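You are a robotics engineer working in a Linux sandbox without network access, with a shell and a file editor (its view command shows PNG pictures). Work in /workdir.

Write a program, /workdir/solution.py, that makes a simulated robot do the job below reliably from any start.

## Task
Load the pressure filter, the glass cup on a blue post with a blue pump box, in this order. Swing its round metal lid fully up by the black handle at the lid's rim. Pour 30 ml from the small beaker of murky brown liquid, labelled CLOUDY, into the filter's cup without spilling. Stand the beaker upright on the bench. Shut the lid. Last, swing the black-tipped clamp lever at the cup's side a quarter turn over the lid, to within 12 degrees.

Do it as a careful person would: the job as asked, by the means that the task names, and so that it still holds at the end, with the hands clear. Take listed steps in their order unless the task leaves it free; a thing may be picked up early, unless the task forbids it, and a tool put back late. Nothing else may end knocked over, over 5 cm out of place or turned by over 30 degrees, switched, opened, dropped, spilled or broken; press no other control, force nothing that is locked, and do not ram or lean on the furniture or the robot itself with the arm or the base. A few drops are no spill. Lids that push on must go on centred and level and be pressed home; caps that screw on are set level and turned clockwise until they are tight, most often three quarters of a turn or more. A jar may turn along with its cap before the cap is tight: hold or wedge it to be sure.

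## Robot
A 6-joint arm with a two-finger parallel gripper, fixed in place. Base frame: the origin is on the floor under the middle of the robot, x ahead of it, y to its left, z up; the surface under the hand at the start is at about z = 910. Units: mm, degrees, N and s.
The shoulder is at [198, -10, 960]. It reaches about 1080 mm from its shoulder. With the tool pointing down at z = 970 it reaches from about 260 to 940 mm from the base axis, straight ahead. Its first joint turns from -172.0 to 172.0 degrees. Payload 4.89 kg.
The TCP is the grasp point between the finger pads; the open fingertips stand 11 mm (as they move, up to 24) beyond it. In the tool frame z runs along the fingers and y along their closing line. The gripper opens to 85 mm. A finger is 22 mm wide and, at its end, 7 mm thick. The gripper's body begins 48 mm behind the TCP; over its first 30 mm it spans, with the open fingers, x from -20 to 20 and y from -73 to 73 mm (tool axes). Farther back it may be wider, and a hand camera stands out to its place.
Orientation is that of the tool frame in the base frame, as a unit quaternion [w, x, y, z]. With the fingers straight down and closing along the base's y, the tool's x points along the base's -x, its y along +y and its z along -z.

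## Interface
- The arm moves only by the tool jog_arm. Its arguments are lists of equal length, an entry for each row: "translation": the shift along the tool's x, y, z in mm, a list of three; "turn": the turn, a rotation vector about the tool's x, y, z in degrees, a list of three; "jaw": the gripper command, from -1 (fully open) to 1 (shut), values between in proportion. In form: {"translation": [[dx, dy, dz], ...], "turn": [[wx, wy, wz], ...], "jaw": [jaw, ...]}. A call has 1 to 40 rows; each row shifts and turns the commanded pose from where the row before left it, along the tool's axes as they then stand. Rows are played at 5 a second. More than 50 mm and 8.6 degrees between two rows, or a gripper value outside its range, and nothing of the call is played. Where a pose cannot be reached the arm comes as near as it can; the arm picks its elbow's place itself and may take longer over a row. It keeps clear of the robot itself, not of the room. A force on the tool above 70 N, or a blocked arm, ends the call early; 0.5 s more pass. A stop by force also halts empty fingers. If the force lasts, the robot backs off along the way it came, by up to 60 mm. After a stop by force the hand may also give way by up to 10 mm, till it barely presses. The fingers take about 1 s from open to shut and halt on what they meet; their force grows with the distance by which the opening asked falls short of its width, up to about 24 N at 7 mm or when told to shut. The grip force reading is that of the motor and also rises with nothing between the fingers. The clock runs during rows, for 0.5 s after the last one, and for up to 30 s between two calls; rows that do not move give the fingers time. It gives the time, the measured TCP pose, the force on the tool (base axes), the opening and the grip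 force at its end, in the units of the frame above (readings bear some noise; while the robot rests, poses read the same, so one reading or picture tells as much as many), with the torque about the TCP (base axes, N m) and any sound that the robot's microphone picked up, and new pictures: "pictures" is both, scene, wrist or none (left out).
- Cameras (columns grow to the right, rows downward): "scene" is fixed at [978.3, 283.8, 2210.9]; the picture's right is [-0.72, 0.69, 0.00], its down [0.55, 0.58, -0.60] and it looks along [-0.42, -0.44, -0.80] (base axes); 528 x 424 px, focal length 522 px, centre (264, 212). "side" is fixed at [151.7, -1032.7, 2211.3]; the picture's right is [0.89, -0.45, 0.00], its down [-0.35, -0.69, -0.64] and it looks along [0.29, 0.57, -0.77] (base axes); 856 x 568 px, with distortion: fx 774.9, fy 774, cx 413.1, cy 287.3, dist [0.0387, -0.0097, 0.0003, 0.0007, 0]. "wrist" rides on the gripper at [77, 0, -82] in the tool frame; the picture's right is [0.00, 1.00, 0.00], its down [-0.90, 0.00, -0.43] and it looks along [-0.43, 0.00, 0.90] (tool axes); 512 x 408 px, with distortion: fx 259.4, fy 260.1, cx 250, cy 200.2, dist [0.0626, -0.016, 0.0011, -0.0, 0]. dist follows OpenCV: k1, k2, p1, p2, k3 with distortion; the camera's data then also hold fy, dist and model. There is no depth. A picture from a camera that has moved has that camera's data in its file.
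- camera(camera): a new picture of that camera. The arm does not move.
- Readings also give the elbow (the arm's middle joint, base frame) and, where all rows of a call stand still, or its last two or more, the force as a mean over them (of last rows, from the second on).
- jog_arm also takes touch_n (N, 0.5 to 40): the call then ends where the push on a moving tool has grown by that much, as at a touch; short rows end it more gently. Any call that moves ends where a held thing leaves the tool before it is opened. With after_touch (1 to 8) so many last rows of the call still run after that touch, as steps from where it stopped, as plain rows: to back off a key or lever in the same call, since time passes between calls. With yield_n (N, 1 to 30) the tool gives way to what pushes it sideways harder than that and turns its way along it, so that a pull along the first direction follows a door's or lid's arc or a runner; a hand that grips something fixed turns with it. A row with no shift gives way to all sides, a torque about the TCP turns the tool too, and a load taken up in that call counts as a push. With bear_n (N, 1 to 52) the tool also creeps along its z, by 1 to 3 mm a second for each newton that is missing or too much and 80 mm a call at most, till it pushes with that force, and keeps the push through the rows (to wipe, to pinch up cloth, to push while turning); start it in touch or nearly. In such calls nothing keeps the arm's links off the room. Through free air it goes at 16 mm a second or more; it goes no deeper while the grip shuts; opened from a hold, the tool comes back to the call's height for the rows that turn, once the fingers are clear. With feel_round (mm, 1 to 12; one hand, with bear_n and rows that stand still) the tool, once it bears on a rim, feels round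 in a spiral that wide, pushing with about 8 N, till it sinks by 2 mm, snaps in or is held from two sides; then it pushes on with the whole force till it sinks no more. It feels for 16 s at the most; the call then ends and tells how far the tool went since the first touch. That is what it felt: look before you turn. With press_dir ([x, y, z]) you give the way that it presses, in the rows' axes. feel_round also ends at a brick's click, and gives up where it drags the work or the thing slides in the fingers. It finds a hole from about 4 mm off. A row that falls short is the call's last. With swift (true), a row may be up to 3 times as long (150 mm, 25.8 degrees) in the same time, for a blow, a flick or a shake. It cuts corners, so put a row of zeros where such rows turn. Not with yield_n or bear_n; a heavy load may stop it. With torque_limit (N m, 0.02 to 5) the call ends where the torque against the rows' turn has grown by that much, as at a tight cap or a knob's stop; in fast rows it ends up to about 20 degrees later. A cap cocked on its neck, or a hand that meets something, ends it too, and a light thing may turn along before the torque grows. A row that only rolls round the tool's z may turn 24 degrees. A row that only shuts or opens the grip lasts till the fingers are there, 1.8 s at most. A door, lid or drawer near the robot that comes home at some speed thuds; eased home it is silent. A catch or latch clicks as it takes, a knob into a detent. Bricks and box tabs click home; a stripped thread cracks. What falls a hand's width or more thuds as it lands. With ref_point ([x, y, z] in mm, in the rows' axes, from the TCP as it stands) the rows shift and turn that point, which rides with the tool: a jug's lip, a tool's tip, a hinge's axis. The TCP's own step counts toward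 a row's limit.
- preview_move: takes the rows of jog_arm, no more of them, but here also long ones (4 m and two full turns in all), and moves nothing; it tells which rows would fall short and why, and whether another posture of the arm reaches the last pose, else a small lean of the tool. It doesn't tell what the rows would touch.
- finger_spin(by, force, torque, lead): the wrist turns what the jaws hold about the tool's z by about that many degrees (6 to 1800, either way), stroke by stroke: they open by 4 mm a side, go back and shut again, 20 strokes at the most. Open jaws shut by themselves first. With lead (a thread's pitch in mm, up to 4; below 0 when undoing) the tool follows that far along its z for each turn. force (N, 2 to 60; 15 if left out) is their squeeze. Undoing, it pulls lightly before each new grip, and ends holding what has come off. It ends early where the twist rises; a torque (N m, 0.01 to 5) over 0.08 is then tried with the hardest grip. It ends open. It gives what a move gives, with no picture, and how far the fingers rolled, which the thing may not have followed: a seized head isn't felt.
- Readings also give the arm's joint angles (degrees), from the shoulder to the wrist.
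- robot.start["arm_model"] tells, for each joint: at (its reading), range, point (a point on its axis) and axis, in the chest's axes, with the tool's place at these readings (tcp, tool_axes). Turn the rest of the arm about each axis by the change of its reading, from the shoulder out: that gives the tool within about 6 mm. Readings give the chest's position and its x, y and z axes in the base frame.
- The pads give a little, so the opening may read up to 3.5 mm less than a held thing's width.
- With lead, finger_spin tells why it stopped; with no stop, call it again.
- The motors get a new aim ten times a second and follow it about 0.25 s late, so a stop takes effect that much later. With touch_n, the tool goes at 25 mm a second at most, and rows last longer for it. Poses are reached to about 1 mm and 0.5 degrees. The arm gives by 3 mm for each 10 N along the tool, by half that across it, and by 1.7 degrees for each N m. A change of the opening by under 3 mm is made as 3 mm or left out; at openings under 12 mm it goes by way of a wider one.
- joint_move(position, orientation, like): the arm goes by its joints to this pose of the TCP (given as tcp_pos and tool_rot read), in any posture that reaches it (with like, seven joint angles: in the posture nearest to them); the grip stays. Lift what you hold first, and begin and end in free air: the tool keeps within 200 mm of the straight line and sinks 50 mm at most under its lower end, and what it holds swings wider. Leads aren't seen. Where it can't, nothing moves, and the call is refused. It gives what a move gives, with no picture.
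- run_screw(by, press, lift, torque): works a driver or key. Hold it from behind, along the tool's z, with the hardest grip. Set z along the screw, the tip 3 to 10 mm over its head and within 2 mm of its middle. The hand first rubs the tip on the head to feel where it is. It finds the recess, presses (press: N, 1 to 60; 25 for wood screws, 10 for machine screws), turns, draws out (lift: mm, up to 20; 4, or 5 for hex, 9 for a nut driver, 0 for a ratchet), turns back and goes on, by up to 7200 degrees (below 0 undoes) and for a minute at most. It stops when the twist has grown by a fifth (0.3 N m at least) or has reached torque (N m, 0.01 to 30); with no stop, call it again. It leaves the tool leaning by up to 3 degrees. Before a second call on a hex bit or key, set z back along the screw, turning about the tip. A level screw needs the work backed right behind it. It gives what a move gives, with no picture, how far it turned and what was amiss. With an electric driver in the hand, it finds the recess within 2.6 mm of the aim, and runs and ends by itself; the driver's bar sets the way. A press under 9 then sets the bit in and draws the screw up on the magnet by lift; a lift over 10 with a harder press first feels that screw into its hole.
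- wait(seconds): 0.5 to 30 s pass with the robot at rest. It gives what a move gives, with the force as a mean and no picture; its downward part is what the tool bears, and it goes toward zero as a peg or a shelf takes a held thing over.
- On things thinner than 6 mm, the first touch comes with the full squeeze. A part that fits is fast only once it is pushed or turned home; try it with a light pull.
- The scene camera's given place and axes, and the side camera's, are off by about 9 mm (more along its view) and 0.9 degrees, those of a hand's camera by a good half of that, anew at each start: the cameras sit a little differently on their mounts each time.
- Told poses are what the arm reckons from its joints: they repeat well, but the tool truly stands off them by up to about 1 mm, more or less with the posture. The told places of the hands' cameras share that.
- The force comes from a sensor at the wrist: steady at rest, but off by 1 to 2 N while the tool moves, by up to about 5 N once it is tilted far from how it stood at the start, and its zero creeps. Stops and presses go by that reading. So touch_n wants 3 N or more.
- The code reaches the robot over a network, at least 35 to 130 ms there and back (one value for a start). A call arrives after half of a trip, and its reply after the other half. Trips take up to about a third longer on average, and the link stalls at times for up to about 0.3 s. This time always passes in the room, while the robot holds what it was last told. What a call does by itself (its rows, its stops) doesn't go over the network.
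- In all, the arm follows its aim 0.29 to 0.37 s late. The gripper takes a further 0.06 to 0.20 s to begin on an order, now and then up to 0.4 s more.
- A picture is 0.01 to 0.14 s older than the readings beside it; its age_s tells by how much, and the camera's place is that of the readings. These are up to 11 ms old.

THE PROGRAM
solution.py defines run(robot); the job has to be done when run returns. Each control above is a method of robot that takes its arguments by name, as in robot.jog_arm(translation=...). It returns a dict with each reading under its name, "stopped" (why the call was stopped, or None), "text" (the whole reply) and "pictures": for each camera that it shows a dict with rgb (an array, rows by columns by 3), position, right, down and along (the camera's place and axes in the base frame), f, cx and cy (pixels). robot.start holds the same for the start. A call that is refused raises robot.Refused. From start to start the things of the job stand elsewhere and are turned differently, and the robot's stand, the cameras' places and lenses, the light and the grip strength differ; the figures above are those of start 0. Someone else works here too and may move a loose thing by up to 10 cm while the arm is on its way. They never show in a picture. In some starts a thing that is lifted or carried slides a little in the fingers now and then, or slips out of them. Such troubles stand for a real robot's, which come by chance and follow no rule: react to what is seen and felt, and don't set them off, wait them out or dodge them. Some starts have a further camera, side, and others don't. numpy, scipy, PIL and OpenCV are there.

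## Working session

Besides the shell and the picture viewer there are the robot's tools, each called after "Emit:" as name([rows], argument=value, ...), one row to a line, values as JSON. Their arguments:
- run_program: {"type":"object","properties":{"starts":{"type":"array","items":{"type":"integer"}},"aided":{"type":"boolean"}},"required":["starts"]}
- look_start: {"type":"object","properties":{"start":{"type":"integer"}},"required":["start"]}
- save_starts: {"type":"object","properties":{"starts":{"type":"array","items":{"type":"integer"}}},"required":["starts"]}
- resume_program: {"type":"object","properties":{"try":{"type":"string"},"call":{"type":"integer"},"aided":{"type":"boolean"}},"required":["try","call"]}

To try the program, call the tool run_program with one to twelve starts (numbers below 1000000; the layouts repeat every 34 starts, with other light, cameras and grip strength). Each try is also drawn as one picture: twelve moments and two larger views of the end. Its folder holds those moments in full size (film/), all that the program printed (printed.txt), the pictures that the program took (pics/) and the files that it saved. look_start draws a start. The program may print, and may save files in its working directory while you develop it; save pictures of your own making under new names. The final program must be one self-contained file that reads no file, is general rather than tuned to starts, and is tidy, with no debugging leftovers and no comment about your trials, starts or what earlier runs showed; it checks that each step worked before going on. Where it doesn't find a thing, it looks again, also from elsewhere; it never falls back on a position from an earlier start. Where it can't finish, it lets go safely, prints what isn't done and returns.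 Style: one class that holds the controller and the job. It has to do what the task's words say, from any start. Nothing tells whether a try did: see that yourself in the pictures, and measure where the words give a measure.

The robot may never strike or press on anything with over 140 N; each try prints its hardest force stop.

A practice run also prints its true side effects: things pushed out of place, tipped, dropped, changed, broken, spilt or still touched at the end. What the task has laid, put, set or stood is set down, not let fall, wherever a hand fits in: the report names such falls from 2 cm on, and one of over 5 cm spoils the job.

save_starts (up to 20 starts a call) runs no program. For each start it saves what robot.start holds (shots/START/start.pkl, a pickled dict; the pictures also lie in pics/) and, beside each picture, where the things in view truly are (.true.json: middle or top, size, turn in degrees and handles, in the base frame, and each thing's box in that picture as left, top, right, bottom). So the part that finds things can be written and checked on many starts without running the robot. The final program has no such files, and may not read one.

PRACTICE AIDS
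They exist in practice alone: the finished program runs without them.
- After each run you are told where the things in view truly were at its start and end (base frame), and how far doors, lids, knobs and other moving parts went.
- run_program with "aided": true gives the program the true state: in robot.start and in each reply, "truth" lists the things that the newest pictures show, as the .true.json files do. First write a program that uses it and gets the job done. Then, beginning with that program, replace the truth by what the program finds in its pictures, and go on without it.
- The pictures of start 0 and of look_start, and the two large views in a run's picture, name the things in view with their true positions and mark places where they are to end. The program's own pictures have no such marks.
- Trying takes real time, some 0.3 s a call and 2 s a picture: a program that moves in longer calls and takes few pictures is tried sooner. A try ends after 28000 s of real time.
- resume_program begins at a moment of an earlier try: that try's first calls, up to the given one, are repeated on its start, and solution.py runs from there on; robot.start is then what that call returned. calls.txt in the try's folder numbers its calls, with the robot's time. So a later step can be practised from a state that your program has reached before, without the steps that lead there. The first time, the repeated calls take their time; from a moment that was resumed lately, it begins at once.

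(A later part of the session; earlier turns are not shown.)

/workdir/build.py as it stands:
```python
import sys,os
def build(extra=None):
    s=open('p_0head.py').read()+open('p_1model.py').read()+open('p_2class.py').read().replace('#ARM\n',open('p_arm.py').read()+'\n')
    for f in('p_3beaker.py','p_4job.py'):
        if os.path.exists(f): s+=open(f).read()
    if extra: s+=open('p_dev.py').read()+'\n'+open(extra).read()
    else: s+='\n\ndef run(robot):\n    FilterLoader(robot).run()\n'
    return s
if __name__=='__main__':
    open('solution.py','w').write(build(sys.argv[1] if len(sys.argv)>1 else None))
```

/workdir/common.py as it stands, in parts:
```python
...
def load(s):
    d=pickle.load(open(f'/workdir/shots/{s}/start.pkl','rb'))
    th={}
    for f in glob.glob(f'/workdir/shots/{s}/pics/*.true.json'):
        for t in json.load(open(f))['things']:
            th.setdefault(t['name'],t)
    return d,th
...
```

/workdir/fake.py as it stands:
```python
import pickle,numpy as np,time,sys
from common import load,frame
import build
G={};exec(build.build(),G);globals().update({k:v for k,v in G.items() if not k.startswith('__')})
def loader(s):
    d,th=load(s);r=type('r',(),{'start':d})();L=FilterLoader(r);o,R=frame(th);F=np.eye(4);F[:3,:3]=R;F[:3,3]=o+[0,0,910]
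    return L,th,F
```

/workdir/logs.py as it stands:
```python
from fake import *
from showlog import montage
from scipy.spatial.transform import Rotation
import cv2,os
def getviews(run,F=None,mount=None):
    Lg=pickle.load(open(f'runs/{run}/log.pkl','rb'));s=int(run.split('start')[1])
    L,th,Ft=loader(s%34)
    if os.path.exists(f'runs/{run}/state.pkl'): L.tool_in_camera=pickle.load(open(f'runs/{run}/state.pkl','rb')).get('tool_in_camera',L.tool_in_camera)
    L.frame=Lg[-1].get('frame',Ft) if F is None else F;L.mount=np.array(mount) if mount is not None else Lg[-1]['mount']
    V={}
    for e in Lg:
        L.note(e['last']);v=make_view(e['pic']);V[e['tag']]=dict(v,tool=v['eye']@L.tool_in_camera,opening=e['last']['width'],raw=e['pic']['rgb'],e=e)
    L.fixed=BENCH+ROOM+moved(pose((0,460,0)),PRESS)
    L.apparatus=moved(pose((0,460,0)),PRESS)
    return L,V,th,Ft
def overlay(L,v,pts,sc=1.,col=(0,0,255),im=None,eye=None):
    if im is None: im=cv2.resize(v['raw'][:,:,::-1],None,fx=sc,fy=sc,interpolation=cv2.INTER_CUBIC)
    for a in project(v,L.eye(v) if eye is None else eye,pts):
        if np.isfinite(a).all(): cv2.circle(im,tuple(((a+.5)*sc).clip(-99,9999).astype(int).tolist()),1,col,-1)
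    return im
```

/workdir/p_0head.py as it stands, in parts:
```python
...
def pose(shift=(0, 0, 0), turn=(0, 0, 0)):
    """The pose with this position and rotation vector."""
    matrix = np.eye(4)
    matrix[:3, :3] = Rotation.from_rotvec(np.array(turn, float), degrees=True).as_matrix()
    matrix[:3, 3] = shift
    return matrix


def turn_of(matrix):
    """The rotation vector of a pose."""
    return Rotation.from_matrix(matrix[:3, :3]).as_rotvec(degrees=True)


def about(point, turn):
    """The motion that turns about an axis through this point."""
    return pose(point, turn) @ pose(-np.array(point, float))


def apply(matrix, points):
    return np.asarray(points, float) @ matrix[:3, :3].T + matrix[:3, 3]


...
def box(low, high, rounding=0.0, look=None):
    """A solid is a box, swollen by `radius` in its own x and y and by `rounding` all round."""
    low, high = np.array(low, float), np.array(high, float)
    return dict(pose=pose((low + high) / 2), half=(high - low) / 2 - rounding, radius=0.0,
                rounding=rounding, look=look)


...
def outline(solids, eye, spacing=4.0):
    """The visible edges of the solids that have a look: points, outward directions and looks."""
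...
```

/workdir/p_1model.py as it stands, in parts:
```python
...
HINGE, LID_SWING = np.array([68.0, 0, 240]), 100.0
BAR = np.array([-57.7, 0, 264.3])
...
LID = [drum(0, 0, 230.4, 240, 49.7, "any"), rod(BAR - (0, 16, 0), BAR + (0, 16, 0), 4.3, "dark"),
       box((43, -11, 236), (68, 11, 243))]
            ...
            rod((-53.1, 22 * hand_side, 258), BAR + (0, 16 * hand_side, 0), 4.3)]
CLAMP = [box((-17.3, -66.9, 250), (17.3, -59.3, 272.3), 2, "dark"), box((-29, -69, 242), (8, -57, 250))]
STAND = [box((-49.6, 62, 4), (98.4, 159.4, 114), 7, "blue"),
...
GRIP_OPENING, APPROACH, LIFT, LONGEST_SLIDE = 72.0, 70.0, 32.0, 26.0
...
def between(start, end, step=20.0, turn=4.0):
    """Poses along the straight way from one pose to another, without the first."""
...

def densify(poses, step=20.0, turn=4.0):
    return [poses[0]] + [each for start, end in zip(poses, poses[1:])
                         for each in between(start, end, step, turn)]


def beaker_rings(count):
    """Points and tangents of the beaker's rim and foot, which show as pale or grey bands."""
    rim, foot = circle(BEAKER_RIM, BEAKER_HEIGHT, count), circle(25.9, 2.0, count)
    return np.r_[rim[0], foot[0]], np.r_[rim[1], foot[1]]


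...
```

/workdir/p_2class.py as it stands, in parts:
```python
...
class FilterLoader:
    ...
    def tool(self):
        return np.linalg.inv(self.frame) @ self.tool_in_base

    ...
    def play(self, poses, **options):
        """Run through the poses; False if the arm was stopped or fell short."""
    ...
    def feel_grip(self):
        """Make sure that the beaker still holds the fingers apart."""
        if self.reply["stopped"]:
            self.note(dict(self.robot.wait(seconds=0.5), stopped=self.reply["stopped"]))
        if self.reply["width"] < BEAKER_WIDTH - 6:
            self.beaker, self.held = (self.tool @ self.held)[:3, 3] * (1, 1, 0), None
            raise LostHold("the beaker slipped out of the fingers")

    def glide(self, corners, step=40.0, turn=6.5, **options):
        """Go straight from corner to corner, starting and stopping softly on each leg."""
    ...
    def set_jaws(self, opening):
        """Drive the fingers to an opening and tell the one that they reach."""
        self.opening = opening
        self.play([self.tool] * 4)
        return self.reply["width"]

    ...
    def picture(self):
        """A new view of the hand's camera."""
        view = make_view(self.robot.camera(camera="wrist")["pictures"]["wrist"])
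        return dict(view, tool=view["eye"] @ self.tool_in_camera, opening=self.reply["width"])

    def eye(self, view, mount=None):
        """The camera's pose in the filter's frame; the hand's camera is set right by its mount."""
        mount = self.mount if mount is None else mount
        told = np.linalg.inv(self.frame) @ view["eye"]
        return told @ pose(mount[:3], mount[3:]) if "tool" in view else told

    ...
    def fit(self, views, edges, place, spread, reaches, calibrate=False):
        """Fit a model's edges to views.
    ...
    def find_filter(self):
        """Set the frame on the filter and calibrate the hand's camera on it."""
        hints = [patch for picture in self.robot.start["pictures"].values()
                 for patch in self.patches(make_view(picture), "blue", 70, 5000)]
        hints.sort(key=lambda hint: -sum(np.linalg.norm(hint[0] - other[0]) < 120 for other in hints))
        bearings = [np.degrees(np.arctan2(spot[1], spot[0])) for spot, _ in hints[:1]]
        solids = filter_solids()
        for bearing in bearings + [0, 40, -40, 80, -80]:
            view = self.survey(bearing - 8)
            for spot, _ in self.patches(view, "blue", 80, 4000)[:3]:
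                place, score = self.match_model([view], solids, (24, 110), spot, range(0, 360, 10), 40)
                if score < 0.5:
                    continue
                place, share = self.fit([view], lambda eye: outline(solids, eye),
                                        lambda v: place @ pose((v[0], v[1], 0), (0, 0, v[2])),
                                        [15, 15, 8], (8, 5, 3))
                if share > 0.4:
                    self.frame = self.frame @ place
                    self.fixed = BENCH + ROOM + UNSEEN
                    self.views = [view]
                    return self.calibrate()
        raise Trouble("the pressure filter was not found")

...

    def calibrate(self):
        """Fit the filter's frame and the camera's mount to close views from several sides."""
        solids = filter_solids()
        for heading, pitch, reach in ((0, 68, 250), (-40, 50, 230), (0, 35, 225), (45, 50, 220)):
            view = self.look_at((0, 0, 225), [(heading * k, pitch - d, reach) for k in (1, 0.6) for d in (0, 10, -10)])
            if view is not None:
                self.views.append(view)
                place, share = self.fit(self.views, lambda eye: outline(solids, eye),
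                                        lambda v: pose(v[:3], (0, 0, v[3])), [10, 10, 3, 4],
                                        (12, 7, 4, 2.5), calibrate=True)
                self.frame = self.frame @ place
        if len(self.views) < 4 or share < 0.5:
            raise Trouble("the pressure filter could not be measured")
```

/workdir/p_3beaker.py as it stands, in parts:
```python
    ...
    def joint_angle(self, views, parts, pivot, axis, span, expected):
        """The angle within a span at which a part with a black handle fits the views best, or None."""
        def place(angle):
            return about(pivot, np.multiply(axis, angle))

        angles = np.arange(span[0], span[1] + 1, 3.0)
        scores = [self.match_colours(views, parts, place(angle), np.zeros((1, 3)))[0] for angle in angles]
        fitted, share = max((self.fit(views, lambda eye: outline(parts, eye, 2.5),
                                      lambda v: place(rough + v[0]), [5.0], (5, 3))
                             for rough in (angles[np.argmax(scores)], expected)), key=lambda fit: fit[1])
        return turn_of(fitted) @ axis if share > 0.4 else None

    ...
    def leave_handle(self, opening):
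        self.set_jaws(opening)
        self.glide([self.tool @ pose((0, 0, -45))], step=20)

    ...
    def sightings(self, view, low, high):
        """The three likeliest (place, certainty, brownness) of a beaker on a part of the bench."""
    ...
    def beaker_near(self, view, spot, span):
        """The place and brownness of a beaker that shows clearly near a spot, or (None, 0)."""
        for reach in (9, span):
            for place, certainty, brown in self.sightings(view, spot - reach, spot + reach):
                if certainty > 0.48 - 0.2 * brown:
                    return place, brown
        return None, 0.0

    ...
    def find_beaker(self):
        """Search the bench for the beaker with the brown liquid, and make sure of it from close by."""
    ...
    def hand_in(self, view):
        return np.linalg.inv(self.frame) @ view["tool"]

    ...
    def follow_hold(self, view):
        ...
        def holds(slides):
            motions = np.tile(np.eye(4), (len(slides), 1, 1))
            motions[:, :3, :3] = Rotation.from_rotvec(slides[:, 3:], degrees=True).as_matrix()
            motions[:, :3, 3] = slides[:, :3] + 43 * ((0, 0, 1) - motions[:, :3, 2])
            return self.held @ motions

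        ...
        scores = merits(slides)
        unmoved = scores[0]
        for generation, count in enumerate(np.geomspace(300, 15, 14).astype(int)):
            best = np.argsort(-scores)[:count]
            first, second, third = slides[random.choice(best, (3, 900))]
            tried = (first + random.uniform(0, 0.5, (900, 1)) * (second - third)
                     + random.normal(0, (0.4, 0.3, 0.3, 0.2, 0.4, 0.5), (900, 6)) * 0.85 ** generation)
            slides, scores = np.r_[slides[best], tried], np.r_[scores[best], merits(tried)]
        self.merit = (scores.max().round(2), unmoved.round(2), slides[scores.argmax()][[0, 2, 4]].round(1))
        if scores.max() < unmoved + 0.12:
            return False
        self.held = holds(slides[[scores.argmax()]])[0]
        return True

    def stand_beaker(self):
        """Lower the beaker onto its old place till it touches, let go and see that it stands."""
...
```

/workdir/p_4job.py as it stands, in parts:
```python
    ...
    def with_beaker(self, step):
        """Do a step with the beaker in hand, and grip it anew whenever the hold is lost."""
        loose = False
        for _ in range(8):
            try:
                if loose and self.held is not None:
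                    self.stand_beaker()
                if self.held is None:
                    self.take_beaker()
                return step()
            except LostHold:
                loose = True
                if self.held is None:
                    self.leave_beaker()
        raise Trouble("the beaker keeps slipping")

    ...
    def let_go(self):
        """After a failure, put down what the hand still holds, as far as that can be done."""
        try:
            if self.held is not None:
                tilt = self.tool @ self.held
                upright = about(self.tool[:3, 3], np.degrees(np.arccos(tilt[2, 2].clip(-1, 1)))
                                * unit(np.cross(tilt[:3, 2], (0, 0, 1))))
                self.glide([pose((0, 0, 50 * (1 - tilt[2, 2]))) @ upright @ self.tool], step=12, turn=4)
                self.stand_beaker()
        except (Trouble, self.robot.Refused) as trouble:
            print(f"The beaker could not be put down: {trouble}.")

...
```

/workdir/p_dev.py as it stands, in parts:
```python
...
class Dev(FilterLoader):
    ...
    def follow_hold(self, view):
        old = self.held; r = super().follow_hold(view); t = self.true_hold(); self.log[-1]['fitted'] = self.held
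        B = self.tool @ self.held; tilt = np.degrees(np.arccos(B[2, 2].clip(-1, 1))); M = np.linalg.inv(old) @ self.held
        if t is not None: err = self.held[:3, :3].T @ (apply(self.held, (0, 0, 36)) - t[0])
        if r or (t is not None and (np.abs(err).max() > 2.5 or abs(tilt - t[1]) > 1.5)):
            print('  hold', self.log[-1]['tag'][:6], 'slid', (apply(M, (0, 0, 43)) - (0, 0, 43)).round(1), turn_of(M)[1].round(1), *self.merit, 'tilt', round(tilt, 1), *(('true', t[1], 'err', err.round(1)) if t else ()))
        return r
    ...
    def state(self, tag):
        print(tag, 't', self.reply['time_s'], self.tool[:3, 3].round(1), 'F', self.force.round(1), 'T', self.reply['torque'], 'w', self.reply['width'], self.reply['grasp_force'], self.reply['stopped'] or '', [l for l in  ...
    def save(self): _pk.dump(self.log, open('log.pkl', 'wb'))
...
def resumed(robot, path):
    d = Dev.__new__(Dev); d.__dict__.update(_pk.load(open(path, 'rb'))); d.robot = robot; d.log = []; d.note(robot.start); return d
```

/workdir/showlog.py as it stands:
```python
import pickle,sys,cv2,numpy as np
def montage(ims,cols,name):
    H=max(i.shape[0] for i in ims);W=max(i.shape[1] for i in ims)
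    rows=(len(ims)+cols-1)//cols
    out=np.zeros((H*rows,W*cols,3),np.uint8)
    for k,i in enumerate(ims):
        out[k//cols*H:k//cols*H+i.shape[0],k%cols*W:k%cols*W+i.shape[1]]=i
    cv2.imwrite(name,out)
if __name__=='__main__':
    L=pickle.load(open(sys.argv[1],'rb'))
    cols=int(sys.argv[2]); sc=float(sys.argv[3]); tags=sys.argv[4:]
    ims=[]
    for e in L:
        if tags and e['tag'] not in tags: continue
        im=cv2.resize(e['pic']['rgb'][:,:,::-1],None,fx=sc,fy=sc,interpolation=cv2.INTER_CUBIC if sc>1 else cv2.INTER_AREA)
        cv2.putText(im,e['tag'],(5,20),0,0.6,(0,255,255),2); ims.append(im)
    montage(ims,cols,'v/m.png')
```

```bash
cd /workdir && python3 - <<'E'
import re
def sub(f,a,b):
    s=open(f).read(); assert s.count(a)==1,(f,a,s.count(a)); open(f,'w').write(s.replace(a,b))
sub('p_1model.py','box((-29, -69, 242), (8, -57, 250))]','box((-29, -69, 242), (19, -57, 254))]')
sub('p_3beaker.py','''lambda v: place(rough + v[0]), [5.0], (5, 3))''','''lambda v: pose(v[1:]) @ place(rough + v[0]), [5, 1, 1, 1], (5, 3))''')
sub('p_3beaker.py','''        self.merit = (scores.max().round(2), unmoved.round(2), slides[scores.argmax()][[0, 2, 4]].round(1))
        if scores.max() < unmoved + 0.12:
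            return False
        self.held = holds(slides[[scores.argmax()]])[0]
        return True
''','''        if scores.max() < unmoved + 0.12:
            return False
        slide = slides[scores.argmax()]
        self.held = holds(slide[None])[0]
        return np.abs(slide).max() > 1.5
''')
sub('p_1model.py','''def densify(poses, step=20.0, turn=4.0):
    return [poses[0]] + [each for start, end in zip(poses, poses[1:])
                         for each in between(start, end, step, turn)]


''','')
sub('p_2class.py','''                    self.views = [view]
                    return self.calibrate()
''','''                    return self.calibrate([view])
''')
sub('p_2class.py','def calibrate(self):','def calibrate(self, views):')
sub('p_2class.py','''                self.views.append(view)
                place, share = self.fit(self.views,''','''                views.append(view)
                place, share = self.fit(views,''')
sub('p_2class.py','len(self.views) < 4','len(views) < 4')
sub('p_4job.py','''        """After a failure, put down what the hand still holds, as far as that can be done."""''','''        """After a failure, put down or release what the hand still holds, as far as that can be done."""''')
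sub('p_4job.py','''                self.stand_beaker()
        except (Trouble, self.robot.Refused) as trouble:
            print(f"The beaker could not be put down: {trouble}.")''','''                self.stand_beaker()
            elif self.opening == 0:
                self.leave_handle(self.reply["width"] + 19)
        except (Trouble, self.robot.Refused) as trouble:
            print(f"Letting go did not work out: {trouble}.")''')
sub('p_dev.py','turn_of(M)[1].round(1), *self.merit,','turn_of(M)[1].round(1),')
E
grep -n "densify\|self.views\|merit" p_*.py
cat runs/016_start111/calls.txt | head -80
```

```text
p_3beaker.py:178:        merit = [min(gap, 14) - 3 * rank - 0.04 * abs(heading) for gap, (heading, rank) in zip(gaps, styles)]
p_3beaker.py:179:        return [(poses[k], holds[styles[k][1]]) for k in np.argsort(merit)[::-1] if gaps[k] > 3]
p_3beaker.py:267:        def merits(slides):
p_3beaker.py:276:        scores = merits(slides)
p_3beaker.py:283:            slides, scores = np.r_[slides[best], tried], np.r_[scores[best], merits(tried)]
1 0.5 s preview_move
2 2.6 s jog_arm
3 2.6 s camera
4 10.6 s preview_move
5 12.9 s jog_arm
6 13.0 s camera
7 15.0 s preview_move
8 17.5 s jog_arm
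9 17.6 s camera
10 20.6 s preview_move
11 23.1 s jog_arm
12 23.1 s camera
13 26.8 s preview_move
14 29.5 s jog_arm
15 29.6 s camera
16 34.4 s preview_move
17 37.5 s jog_arm
18 37.6 s camera
19 38.2 s preview_move
20 39.5 s jog_arm
21 39.6 s camera
22 41.0 s preview_move
23 43.3 s jog_arm
24 43.4 s camera
25 45.9 s jog_arm
26 46.0 s preview_move
27 50.3 s jog_arm
28 53.0 s jog_arm
29 54.9 s jog_arm
30 62.4 s jog_arm
31 64.3 s jog_arm
32 66.0 s jog_arm
33 66.1 s preview_move
34 69.2 s jog_arm
35 69.3 s camera
36 72.0 s jog_arm
37 72.1 s preview_move
38 75.4 s jog_arm
39 75.5 s camera
40 75.8 s preview_move
41 78.1 s jog_arm
42 78.2 s camera
43 82.5 s jog_arm
44 82.5 s camera
45 84.8 s jog_arm
46 84.8 s camera
47 86.8 s jog_arm
48 87.2 s preview_move
49 92.5 s jog_arm
50 94.0 s jog_arm
51 94.1 s camera
52 97.8 s jog_arm
53 98.9 s jog_arm
54 98.9 s camera
55 101.6 s preview_move
56 107.1 s jog_arm
57 107.2 s camera
58 113.4 s jog_arm
59 114.5 s wait
60 114.5 s camera
61 119.4 s jog_arm
62 121.5 s jog_arm
63 121.6 s camera
64 123.2 s jog_arm
65 123.3 s preview_move
66 125.6 s jog_arm
67 125.7 s camera
68 126.0 s preview_move
69 128.3 s jog_arm
70 128.3 s camera
71 132.6 s jog_arm
72 132.7 s camera
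73 134.9 s jog_arm
74 135.0 s camera
75 137.0 s jog_arm
76 137.4 s preview_move
77 142.7 s jog_arm
78 144.2 s jog_arm
79 144.2 s camera
80 148.2 s jog_arm
```

```bash
cd /workdir && cat > x7.py <<'E'
class Staged(Dev):
    done=set()
    def once(self,k):
        if k in self.done: return False
        self.done.add(k); return True
    def take_beaker(self):
        if self.once('belief'):
            self.beaker=self.beaker+(-50,-75,0); print('  staged belief',self.beaker.round(0))
        super().take_beaker(); print('  taken at',self.beaker.round(0),self.reply['time_s'])
    def lose(self):
        self.glide([pose((0,0,-LIFT))@self.tool],step=10); h=self.held; self.held=None
        self.set_jaws(70); self.glide([pose((0,0,LIFT+30))@self.tool],step=12); self.set_jaws(0)
        self.held=h; print('  staged loss'); self.feel_grip()
    def pour(self):
        global DOSE
        if self.once('lose'): self.lose()
        DOSE=24.; super().pour(); DOSE=30.
        print('  first',self.poured); super().pour()
    def stand_beaker(self):
        super().stand_beaker()
        if self.once('again'):
            self.beaker=None; self.find_beaker(); print('  refound',self.beaker.round(0))
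def run(robot):
    global QUIET; QUIET=True
    d=Staged(robot)
    try: d.run()
    except Exception as e:
        import traceback;print('EXC',repr(e),[(f.name,f.lineno) for f in traceback.extract_tb(e.__traceback__)])
    finally: d.save()
E
python3 build.py x7.py && python3 -c "import solution"
```

```text
(no output)
```

Emit:
run_program(starts=[112], aided=true)

```text
start 112: the program ran to its end; ended at 358 s after 197 calls; force stops 0; side effects: none; picture: runs/017_start112/film.png
truly, at the start (base frame, mm): lid of the pressure filter middle [629.0, 388.0, 1147.0], turned to -0.0 degrees (shut 0.0, open 100.0); small beaker middle [417.0, 438.0, 946.0], turned -63.0 degrees; filter cup middle [629.0, 389.0, 1109.0], turned -45.0 degrees; extraction bench worktop top [115.0, 928.0, 910.0], turned -45.0 degrees; lid clamp of the pressure filter middle [671.0, 341.0, 1164.0], turned to 0.0 degrees (shut 0.0, open 90.0); handwheel of the peel press middle [307.0, 718.0, 1376.0], turned to 0.0 degrees (shut 0.0, open 1080.0)
truly, at the end (base frame, mm): lid of the pressure filter middle [629.0, 388.0, 1147.0], turned to -0.0 degrees (shut 0.0, open 100.0); small beaker middle [417.0, 441.0, 946.0], turned -63.0 degrees; filter cup middle [629.0, 389.0, 1109.0], turned -45.0 degrees; extraction bench worktop top [115.0, 928.0, 910.0], turned -45.0 degrees; lid clamp of the pressure filter middle [671.0, 348.0, 1164.0], turned to 90.0 degrees (shut 0.0, open 90.0); filter pad middle [629.0, 389.0, 1089.0], turned 135.0 degrees; power dial of the extraction isolator middle [981.0, 387.0, 1420.0], turned to 90.0 degrees (shut 0.0, open 90.0); pump switch of the pressure filter middle [492.0, 428.0, 971.0], turned to -0.0 degrees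 (shut 0.0, open 50.0); measuring jug middle [884.0, 347.0, 975.0], turned -135.0 degrees; head of the copper still middle [949.0, 41.0, 1204.0], turned to -0.0 degrees (shut 0.0, open 92.0)
truly, parts that move: lid of the pressure filter turns from 0 (shut) to 100 (open) degrees: -0 at the start, -0 to 100 on the way, -0 at the end; lid clamp of the pressure filter turns from 0 (shut) to 90 (open) degrees: 0 at the start, 0 to 90 on the way, 90 at the end; handwheel of the peel press turns from 0 (shut) to 1080 (open) degrees: 0 at the start, 0 to 0 on the way, 0 at the end; pump switch of the pressure filter turns from 0 (shut) to 50 (open) degrees: -0 at the start, -0 to -0 on the way, -0 at the end; power dial of the extraction isolator turns from 0 (shut) to 90 (open) degrees: 90 at the start, 90 to 90 on the way, 90 at the end; platen of the peel press slides from 0 (shut) to 100 (open) mm: 0 at the start, 0 to 0 on the way, 0 at the end; head of the copper still turns from 0 (shut) to 92 (open) degrees: -0 at the start, -0 to -0 on the way, -0 at the end; crank of the resin mill turns from 0 (shut) to 360 (open) degrees: 0 at the start, 0 to 0 on the way, 0 at the end
  lid 99.8
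  staged belief [-165.  110.    0.]
  taken at [-115.  185.   -0.] 86.2
  staged loss
  taken at [-114.  186.   -0.] 115.5
  hold 18_tip slid [-0.  0.  0.] -0.0 tilt 12.0 true 12 err [ 0.6 -0.7 -2.6]
  vol 45.4 12 t 127.5 h -55
  vol 21.1 12 t 150.3 h -55
  first 24.341509127763086
  vol 20.9 12 t 162.0 h -55
  vol 14.2 12 t 184.1 h -55
  refound [-114.  187.   -0.]
  lid 99.8
  lid 99.8
  lid 0.1
  clamp 90.1
Done: 31.2 ml poured, the beaker stands, the lid is shut and clamped.
```

```bash
cd /workdir && tail -48 runs/017_start112/calls.txt | tr '\n' ';'; ls runs/017_start112 runs/017_start112/film; python3 - <<'E'
import pickle
L=pickle.load(open('runs/017_start112/log.pkl','rb'))
for e in L[-6:]: print(e['tag'],e['last']['time_s'],e['last']['tcp_pos'],e['last']['contact_force'],e['last']['width'],e['mount'].round(1))
print([ (e['tag'],e['last']['time_s'],e['last']['contact_force']) for e in L[:-6:3]])
E
```

```text
150 270.9 s jog_arm;151 271.0 s camera;152 271.1 s preview_move;153 273.3 s jog_arm;154 273.4 s camera;155 274.2 s preview_move;156 277.6 s jog_arm;157 277.6 s camera;158 280.1 s jog_arm;159 280.3 s preview_move;160 285.4 s jog_arm;161 288.0 s jog_arm;162 289.5 s jog_arm;163 291.3 s jog_arm;164 291.4 s preview_move;165 294.5 s jog_arm;166 294.6 s camera;167 296.8 s jog_arm;168 296.9 s preview_move;169 300.0 s jog_arm;170 302.5 s jog_arm;171 304.1 s jog_arm;172 305.8 s jog_arm;173 305.9 s preview_move;174 309.1 s jog_arm;175 309.2 s camera;176 311.4 s jog_arm;177 311.5 s preview_move;178 314.6 s jog_arm;179 317.2 s jog_arm;180 319.4 s jog_arm;181 327.0 s jog_arm;182 329.4 s jog_arm;183 331.1 s jog_arm;184 331.2 s preview_move;185 334.8 s jog_arm;186 334.8 s camera;187 336.9 s jog_arm;188 337.0 s preview_move;189 340.2 s jog_arm;190 342.9 s jog_arm;191 345.1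 s jog_arm;192 350.4 s jog_arm;193 352.4 s jog_arm;194 354.2 s jog_arm;195 354.3 s preview_move;196 358.2 s jog_arm;197 358.3 s camera;runs/017_start112:
calls.txt
film
film.png
log.pkl
pics
printed.txt
solution.py
state19.pkl
state22.pkl
state24.pkl
state27.pkl

runs/017_start112/film:
00_0s.png
01_25s.png
02_48s.png
03_74s.png
04_95s.png
05_113s.png
06_144s.png
07_178s.png
08_213s.png
09_254s.png
10_319s.png
11_358s.png
47_find_beaker 273.3 [616.9, 96.0, 1287.7] [-0.7, -0.7, -0.1] 72.3 [  1.1  -0.3 -16.1  -0.2  -0.6   0.2]
48_look_at_beaker 277.6 [397.5, 424.2, 1106.0] [-0.6, -0.8, 0.8] 72.3 [  1.1  -0.3 -16.1  -0.2  -0.6   0.2]
49_measure_lid 294.5 [541.5, 407.0, 1309.1] [-0.7, 0.7, -0.5] 22.4 [  1.1  -0.3 -16.1  -0.2  -0.6   0.2]
50_measure_lid 309.1 [542.0, 405.8, 1309.0] [-0.9, 1.1, -0.2] 22.4 [  1.1  -0.3 -16.1  -0.2  -0.6   0.2]
51_measure_lid 334.8 [542.3, 406.5, 1308.5] [-0.8, 0.8, -0.7] 22.4 [  1.1  -0.3 -16.1  -0.2  -0.6   0.2]
52_measure_clamp 358.2 [679.7, 350.7, 1275.0] [-0.8, -0.4, -0.4] 25.6 [  1.1  -0.3 -16.1  -0.2  -0.6   0.2]
[('0_survey', 2.8, [-0.9, 0.3, 0.1]), ('3_calibrate', 21.5, [-3.5, 0.8, 0.1]), ('6_find_beaker', 36.5, [-0.5, -0.7, 0.6]), ('9_look_at_beaker', 74.3, [-0.8, -0.4, 0.8]), ('12_take_beaker', 84.0, [-3.3, -0.3, 0.5]), ('15_take_beaker', 111.1, [-3.4, 0.6, 1.1]), ('18_tip_and_look', 127.5, [0.4, 0.7, -1.6]), ('21_tip_and_look', 150.3, [0.6, 1.3, -1.2]), ('24_tip_and_look', 169.2, [-0.4, -0.5, -0.9]), ('27_stand_beaker', 188.2, [-0.4, 1.7, -0.9]), ('30_stand_beaker', 208.8, [-3.8, 0.2, 0.4]), ('33_look_at_beaker', 220.4, [-0.6, 0.0, -0.3]), ('36_look_at_beaker', 231.5, [-1.1, -0.2, 0.6]), ('39_look_at_beaker', 243.2, [-1.2, -0.2, 1.1]), ('42_look_at_beaker', 254.1, [-1.2, -1.1, 0.4]), ('45_look_at_beaker', 267.1, [-1.2, -0.6, 0.4])]
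```

View /workdir/runs/017_start112/film.png

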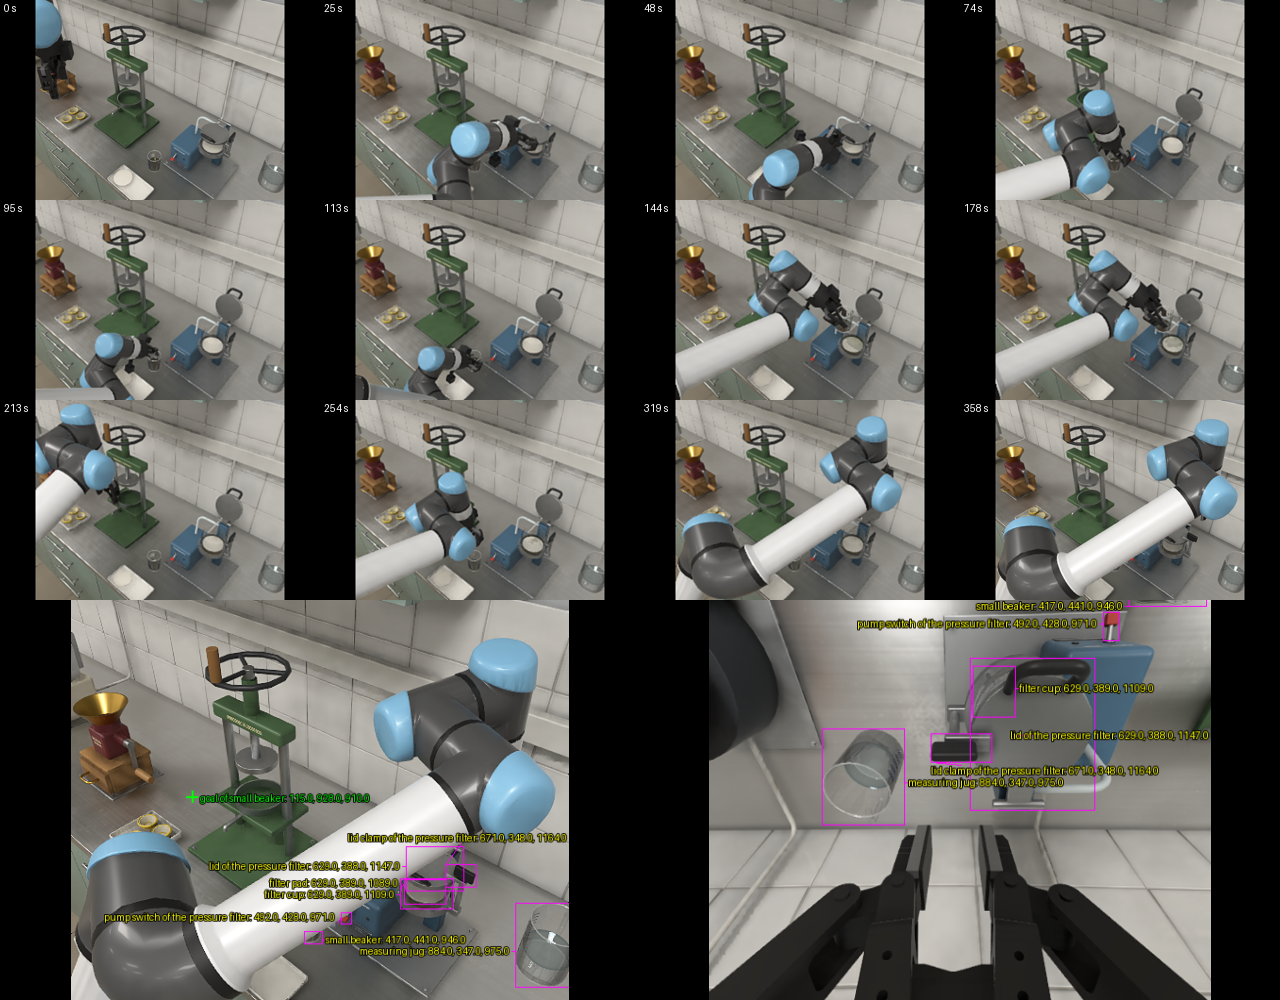

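```bash
cd /workdir && cat > t32.py <<'E'
from logs import *
import sys,glob
for run in sorted(glob.glob('runs/01[3567]_*')):
    run=run[5:]
    Lg=pickle.load(open(f'runs/{run}/log.pkl','rb'));s=int(run.split('start')[1])
    L,th,Ft=loader(s%34)
    E=np.linalg.inv(Ft)@Lg[-1]['frame']
    print(run,E[:3,3].round(1),turn_of(E).round(1),Lg[-1]['mount'].round(1))
E
python3 t32.py
cat > x8.py <<'E'
def run(robot):
    d=resumed(robot,'/workdir/runs/017_start112/state27.pkl'); d.held=None; d.opening=22; d.lid=99.8
    d.state('pre'); d.picture()
    g=d.tool@pose((0,0,45))
    for k in range(9):
        d.play([d.tool@pose((0,0,5))],touch_n=10); d.state(str(k))
        if d.reply['stopped']: break
    d.picture(); d.save()
E
python3 build.py x8.py
```

```text
013_start33 [-0.9 -0.4 -1.2] [0. 0. 0.] [ 1.9 -1.   4.5 -0.2 -0.6  0.1]
015_start13 [1.2 0.6 1.4] [0.  0.  0.1] [ 1.3 -1.4  6.9  0.5 -0.8  0. ]
015_start18 [-1.4 -0.4 -0.7] [ 0.  0. -0.] [ 0.2  4.4  3.5 -0.2 -0.3  0.6]
015_start27 [-0.8 -1.1  0.2] [ 0.  0. -0.] [-1.3 -0.3 -3.9 -0.2  0.5  0.1]
016_start102 [-1.4 -1.7  0.6] [ 0.  0. -0.] [-0.4 -3.4 -1.3  0.1 -0.1  0.3]
016_start104 [1.6 2.  1.7] [0. 0. 0.] [ 1.9  1.3  6.3 -0.  -0.2 -0.1]
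016_start105 [-0.7  0.6  0.1] [0. 0. 0.] [ 1.8  1.1  6.5  0.5 -0.1  0.2]
016_start107 [-1.7 -0.2  1. ] [ 0.   0.  -0.1] [-2.5 -1.5  3.5  0.2 -0.3 -0.1]
016_start108 [ 0.2 -0.  -0.8] [ 0.   0.  -0.1] [  4.8   4.  -17.   -0.3  -0.2   0.4]
016_start109 [ 1.  -1.1  1.7] [ 0.  0. -0.] [-1.  -1.   6.3  0.2  0.4 -0. ]
016_start110 [-1.1  2.4 -2. ] [0.  0.  0.2] [ 1.1 -4.7 -5.5 -0.3  0.1  0.7]
016_start111 [-1.6 -1.1 -1.3] [ 0.   0.  -0.2] [ 3.2  3.2 -2.2 -0.1 -0.  -0.3]
017_start112 [-0.7 -0.1 -2.2] [ 0.   0.  -0.1] [  1.1  -0.3 -16.1  -0.2  -0.6   0.2]
```

Emit:
resume_program(try="017_start112", call=160, aided=true)

```text
start 112: the program ran to its end; ended at 294 s after 11 calls; force stops 0; side effects: filter lid is still touched; picture: runs/018_start112/film.png
truly, at the start (base frame, mm): lid of the pressure filter middle [629.0, 388.0, 1147.0], turned to -0.0 degrees (shut 0.0, open 100.0); small beaker middle [417.0, 438.0, 946.0], turned -63.0 degrees; filter cup middle [629.0, 389.0, 1109.0], turned -45.0 degrees; extraction bench worktop top [115.0, 928.0, 910.0], turned -45.0 degrees; lid clamp of the pressure filter middle [671.0, 341.0, 1164.0], turned to 0.0 degrees (shut 0.0, open 90.0); handwheel of the peel press middle [307.0, 718.0, 1376.0], turned to 0.0 degrees (shut 0.0, open 1080.0)
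truly, at the end (base frame, mm): lid of the pressure filter middle [684.0, 443.0, 1218.0], turned to 100.0 degrees (shut 0.0, open 100.0); small beaker middle [417.0, 441.0, 946.0], turned -63.0 degrees; filter cup middle [629.0, 389.0, 1109.0], turned -45.0 degrees; extraction bench worktop top [115.0, 928.0, 910.0], turned -45.0 degrees; lid clamp of the pressure filter middle [671.0, 341.0, 1164.0], turned to 0.0 degrees (shut 0.0, open 90.0); filter pad middle [629.0, 389.0, 1092.0], turned 135.0 degrees; power dial of the extraction isolator middle [981.0, 387.0, 1420.0], turned to 90.0 degrees (shut 0.0, open 90.0); pump switch of the pressure filter middle [492.0, 428.0, 971.0], turned to -0.0 degrees (shut 0.0, open 50.0); measuring jug middle [884.0, 347.0, 975.0], turned -135.0 degrees; conical flask middle [562.0, 661.0, 1630.0], turned 35.0 degrees
truly, parts that move: lid of the pressure filter turns from 0 (shut) to 100 (open) degrees: -0 at the start, -0 to 100 on the way, 100 at the end; lid clamp of the pressure filter turns from 0 (shut) to 90 (open) degrees: 0 at the start, 0 to 0 on the way, 0 at the end; handwheel of the peel press turns from 0 (shut) to 1080 (open) degrees: 0 at the start, 0 to 0 on the way, 0 at the end; pump switch of the pressure filter turns from 0 (shut) to 50 (open) degrees: -0 at the start, -0 to -0 on the way, -0 at the end; power dial of the extraction isolator turns from 0 (shut) to 90 (open) degrees: 90 at the start, 90 to 90 on the way, 90 at the end; platen of the peel press slides from 0 (shut) to 100 (open) mm: 0 at the start, 0 to 0 on the way, 0 at the end; head of the copper still turns from 0 (shut) to 92 (open) degrees: -0 at the start, -0 to -0 on the way, -0 at the end; crank of the resin mill turns from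 0 (shut) to 360 (open) degrees: 0 at the start, 0 to 0 on the way, 0 at the end
pre t 285.4 [ 88.3  -0.7 410.5] F [-1.5  1.1  0.8] T [-0.01, -0.19, -0.06] w 22.4 0.1  []
0 t 286.6 [ 90.3  -0.  406.5] F [-1.6  0.6  0.8] T [0.05, -0.16, -0.04] w 22.4 0.0  []
1 t 287.5 [9.260e+01 3.000e-01 4.018e+02] F [-2.3  0.2  1. ] T [0.15, -0.19, -0.01] w 22.4 0.0  []
2 t 288.5 [ 95.   -0.4 397.4] F [-1.6  0.8  1.3] T [0.0, -0.18, -0.05] w 22.4 0.0  []
3 t 289.5 [9.700e+01 3.000e-01 3.922e+02] F [-1.3  1.   0.8] T [-0.01, -0.19, -0.07] w 22.4 0.1  []
4 t 290.4 [ 98.4   0.  388.2] F [-2.1  1.3  0.8] T [0.04, -0.27, -0.08] w 22.4 0.2  []
5 t 291.4 [ 1.007e+02 -3.000e-01  3.835e+02] F [-2.2  1.5  0.9] T [0.02, -0.28, -0.08] w 22.4 0.2  []
6 t 292.4 [ 1.014e+02 -2.000e-01  3.831e+02] F [-3.9  1.2  7.8] T [-0.08, -0.16, -0.08] w 22.4 0.1  []
7 t 293.3 [101.7  -0.  383.4] F [-7.9  1.3 16.1] T [-0.24, -0.06, -0.1] w 22.4 0.1  []
8 t 294.3 [101.7  -0.  383.3] F [-10.1   1.2  23.3] T [-0.37, 0.05, -0.08] w 22.4 0.0  []
```

```bash
cd /workdir && cat > t33.py <<'E'
from logs import *
L,V,th,Ft=getviews('018_start112')
ims=[]
for tag,v in V.items():
    pl=about(HINGE,(0,100,0));eye=L.eye(v)
    pts=apply(pl,outline(LID,apply(np.linalg.inv(pl),eye[:3,3]),2.5)[0])
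    im=overlay(L,v,pts,2.2)[250:850,300:900];ims.append(im)
    T=L.hand_in(v);print(np.linalg.inv(T)[:3,:3]@(apply(pl,BAR)-T[:3,3]), apply(np.linalg.inv(T),apply(np.linalg.inv(L.frame)@Ft,apply(pl,BAR))),T.round(2))
    print([ (t['handles'],apply(np.linalg.inv(v['tool']),t['handles'][0]).round(1)) for t in v['e']['truth'] if t['name'].startswith('lid of the p')])
montage(ims,2,'v/m.png')
E
python3 t33.py
```

```text
[ 0.64747534  1.34013462 53.68798825] [ 0.84191351  2.88265782 51.98737395] [[ -0.     0.9    0.43  89.52]
 [  1.     0.    -0.    -0.54]
 [ -0.     0.43  -0.9  407.5 ]
 [  0.     0.     0.     1.  ]]
[([[710.0, 469.0, 1270.0]], array([ 0.1,  3.1, 51.6]))]
[-0.09759091  0.77135674 23.40257687] [ 0.0833757   2.31087971 21.69776218] [[ 0.0000e+00  9.0000e-01  4.3000e-01  1.0307e+02]
 [ 1.0000e+00  0.0000e+00 -1.0000e-02  2.8000e-01]
 [-1.0000e-02  4.3000e-01 -9.0000e-01  3.8040e+02]
 [ 0.0000e+00  0.0000e+00  0.0000e+00  1.0000e+00]]
[([[710.0, 469.0, 1270.0]], array([-0.6,  2.6, 21.4]))]
```

View /workdir/v/m.png

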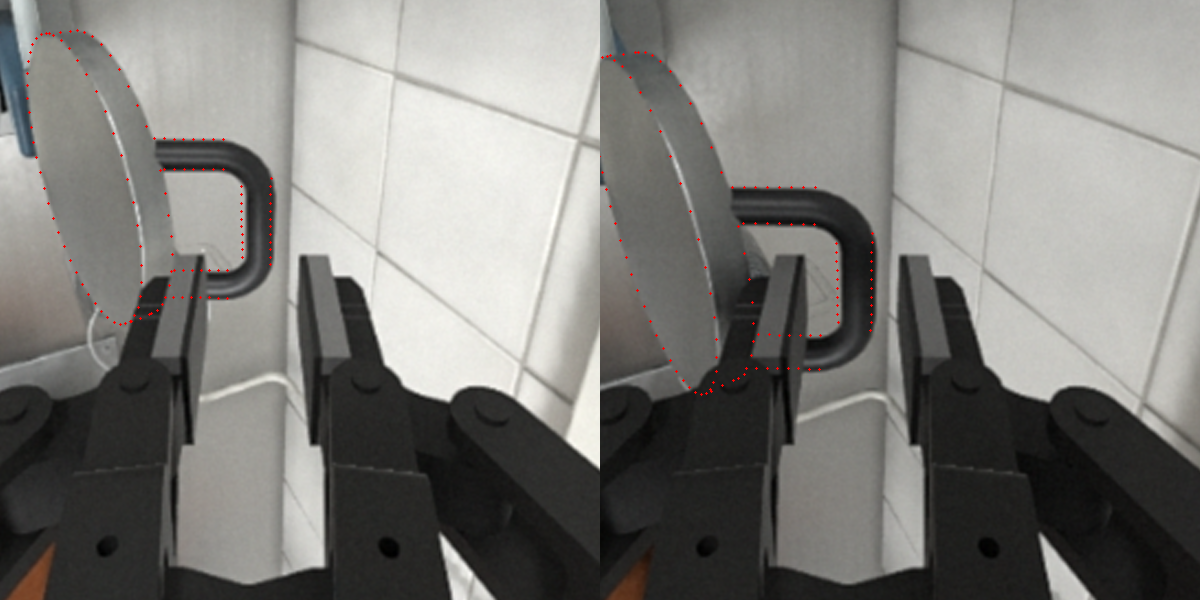

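```bash
cd /workdir && cat t24.py; cat > t34.py <<'E'
from logs import *
L,V,th,Ft=getviews('017_start112')
ims=[]
for tag,v in V.items():
    k=int(tag.split('_')[0])
    if k>=30 and 'find_beaker' in tag:
        y=L.hand_in(v)[1,3]
        s=L.sightings(v,(-290,y-450),(290,y+450))
        print(tag,round(y),[(p[:2].round(0).tolist(),round(float(c),2),round(float(b),2)) for p,c,b in s])
        ims.append(overlay(L,v,apply(pose((-114,187,0)),beaker_rings(24)[0]),.8))
    elif k>=30 and 'look_at_beaker' in tag:
        sp=v['e']['beaker']; print('   ',tag,sp.round(0),L.beaker_near(v,sp,120))
montage(ims,3,'v/m.png')
E
python3 t34.py
```

```text
from logs import *
run=sys.argv[1];L,V,th,F=getviews(run);ims=[]
for k in V:
    if k.split('_')[0] in sys.argv[2:]:
        v=V[k];b=v['e']['beaker'];print(k,b)
        if b is not None:
            print([(p.round(1),round(c,2),round(br,2)) for p,c,br in L.sightings(v,b-9,b+9)],L.beaker_scores(v,pose(b)[None]))
        im=overlay(L,v,beaker_rings(24)[0]+(b if b is not None else 0),1.6);ims.append(im)
montage(ims,2,'v/m.png')
31_find_beaker 300 [([-162.0, 677.0], 0.37, 0.56), ([-114.0, 186.0], 0.52, 0.02), ([-209.0, 651.0], 0.36, 0.09)]
    32_look_at_beaker [-170.  665.    0.] (None, 0.0)
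    33_look_at_beaker [-114.  186.   -0.] (array([-114.01292463,  187.09302955,    0.        ]), np.float64(0.13078102469444275))
    34_look_at_beaker [-131.  674.   -0.] (None, 0.0)
35_find_beaker 440 [([-154.0, 691.0], 0.42, 0.59), ([-114.0, 186.0], 0.73, 0.03), ([-154.0, 646.0], 0.35, 0.34)]
    36_look_at_beaker [-114.  186.   -0.] (array([-113.95900424,  186.93659844,    0.        ]), np.float64(0.15885955095291138))
    37_look_at_beaker [-154.  691.   -0.] (None, 0.0)
38_find_beaker 180 [([-114.0, 187.0], 0.72, 0.15), ([140.0, -106.0], 0.45, 0.17), ([-263.0, 245.0], 0.32, 0.0)]
    39_look_at_beaker [-114.  187.   -0.] (array([-114.03112654,  186.98240012,    0.        ]), np.float64(0.13341699540615082))
40_find_beaker 601 [([-155.0, 649.0], 0.47, 0.55), ([-115.0, 186.0], 0.73, 0.08), ([-153.0, 708.0], 0.38, 0.52)]
    41_look_at_beaker [-157.  652.   -0.] (None, 0.0)
    42_look_at_beaker [-115.  186.    0.] (array([-114.17006471,  186.83016104,   -0.        ]), np.float64(0.13932974636554718))
    43_look_at_beaker [-153.  708.   -0.] (None, 0.0)
44_find_beaker -1 [([-114.0, 187.0], 0.94, 0.02), ([-236.0, -250.0], 0.73, 0.0), ([259.0, 129.0], 0.41, 0.0)]
    45_look_at_beaker [-114.  187.   -0.] (array([-114.0287881 ,  186.86824345,   -0.        ]), np.float64(0.11456285417079926))
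    46_look_at_beaker [-236. -250.   -0.] (array([-235.07969337, -249.71953932,   -0.        ]), np.float64(0.0))
47_find_beaker -198 [([-113.0, 188.0], 0.9, 0.36), ([256.0, 197.0], 0.39, 0.0), ([147.0, 102.0], 0.21, 0.42)]
    48_look_at_beaker [-113.  188.    0.] (array([-114.11166961,  186.74223776,   -0.        ]), np.float64(0.09995963424444199))
```

View /workdir/v/m.png

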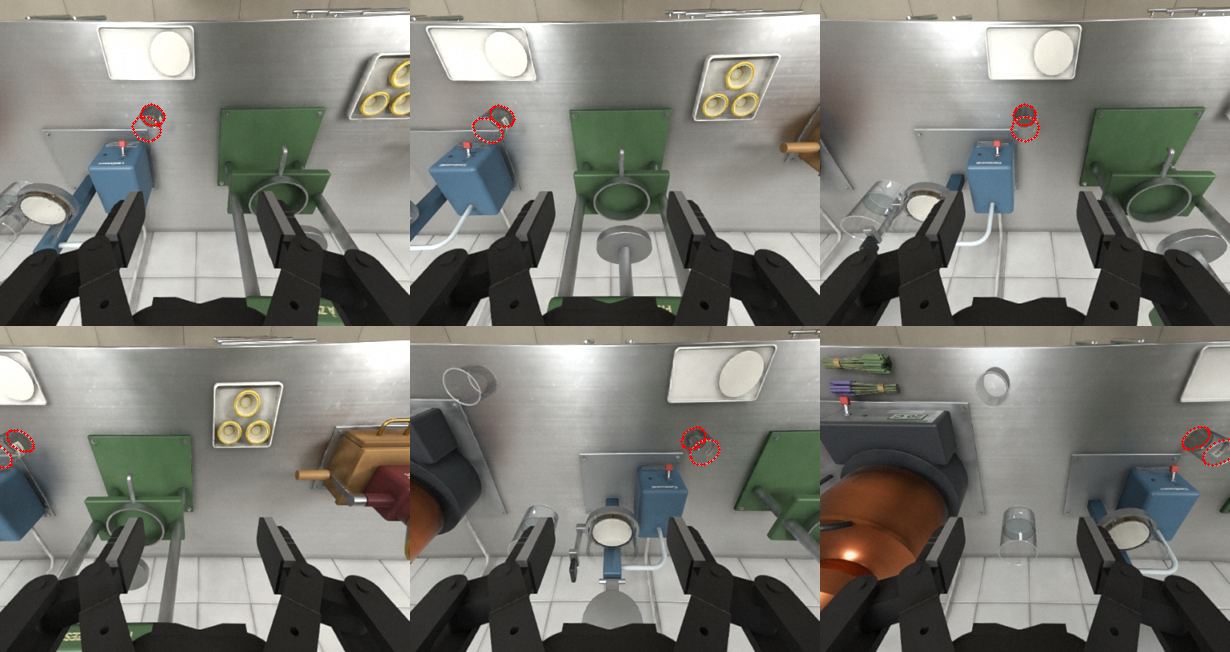

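```bash
cd /workdir && cat > t35.py <<'E'
from logs import *
import glob
for run in sorted(glob.glob('runs/01[2-7]_*')):
    run=run[5:]
    L,V,th,Ft=getviews(run);out=[]
    for tag,v in list(V.items())[:14]:
        if 'find_beaker' in tag:
            y=L.hand_in(v)[1,3]
            s=L.sightings(v,(-290,y-450),(290,y+450))
            out.append(('far',[(round(float(c),2),round(float(b),2)) for p,c,b in s[:2]]))
        elif 'look_at_beaker' in tag:
            sp=v['e']['beaker']; s=L.sightings(v,sp-9,sp+9)
            out.append([(round(float(c),2),round(float(b),2)) for p,c,b in s[:1]])
    print(run,*out)
E
python3 t35.py
```

```text
012_start27 ('far', [(0.39, 0.93), (0.39, 0.44)]) [(0.73, 0.39)] [(0.7, 0.38)]
012_start33 ('far', [(0.64, 0.3), (0.37, 0.67)]) [(0.81, 0.39)] [(0.83, 0.39)]
012_start4 ('far', [(0.67, 0.97), (0.34, 0.57)]) [(0.91, 0.35)] [(0.9, 0.38)]
013_start33 ('far', [(0.67, 0.29), (0.35, 0.68)]) [(0.83, 0.39)] [(0.8, 0.39)] [(0.82, 0.39)]
014_start13 ('far', [(0.7, 0.78), (0.4, 0.4)]) [(0.78, 0.39)] [(0.78, 0.39)]
014_start18 ('far', [(0.44, 0.95), (0.38, 0.44)]) [(0.72, 0.39)] [(0.69, 0.4)] ('far', [(0.43, 0.98), (0.34, 0.47)]) [(0.7, 0.39)]
014_start27 ('far', [(0.42, 0.93), (0.43, 0.51)]) [(0.72, 0.36)] [(0.72, 0.38)]
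014_start4 ('far', [(0.66, 0.98), (0.38, 0.51)]) [(0.91, 0.34)] [(0.9, 0.37)]
015_start13 ('far', [(0.67, 0.74), (0.39, 0.34)]) [(0.76, 0.39)] [(0.76, 0.39)]
015_start18 ('far', [(0.39, 0.97), (0.4, 0.43)]) [(0.72, 0.48)] [(0.71, 0.41)]
015_start27 ('far', [(0.41, 0.93), (0.4, 0.49)]) [(0.72, 0.39)] [(0.71, 0.38)]
016_start102 ('far', [(0.89, 1.0), (0.4, 0.46)]) [(0.8, 0.31)] [(0.8, 0.31)]
016_start104 ('far', [(0.75, 0.49), (0.39, 0.45)]) [(0.93, 0.42)] [(0.93, 0.4)]
016_start105 ('far', [(0.64, 0.27), (0.39, 0.52)]) [(0.75, 0.41)] [(0.74, 0.39)]
016_start107 ('far', [(0.94, 0.23), (0.44, 0.45)]) [(0.82, 0.39)] [(0.8, 0.39)]
016_start108 ('far', [(0.85, 0.58), (0.37, 0.48)]) [(0.89, 0.38)] [(0.89, 0.38)]
016_start109 ('far', [(0.72, 0.4), (0.38, 0.5)]) [(0.75, 0.4)] [(0.73, 0.41)]
016_start110 ('far', [(0.72, 0.37), (0.36, 0.42)]) [(0.79, 0.3)] [(0.77, 0.32)]
016_start111 ('far', [(0.93, 0.44), (0.32, 0.49)]) [(0.87, 0.4)] [(0.87, 0.39)]
017_start112 ('far', [(0.6, 0.33), (0.42, 0.51)]) [(0.88, 0.34)] [] [(0.89, 0.39)]
```

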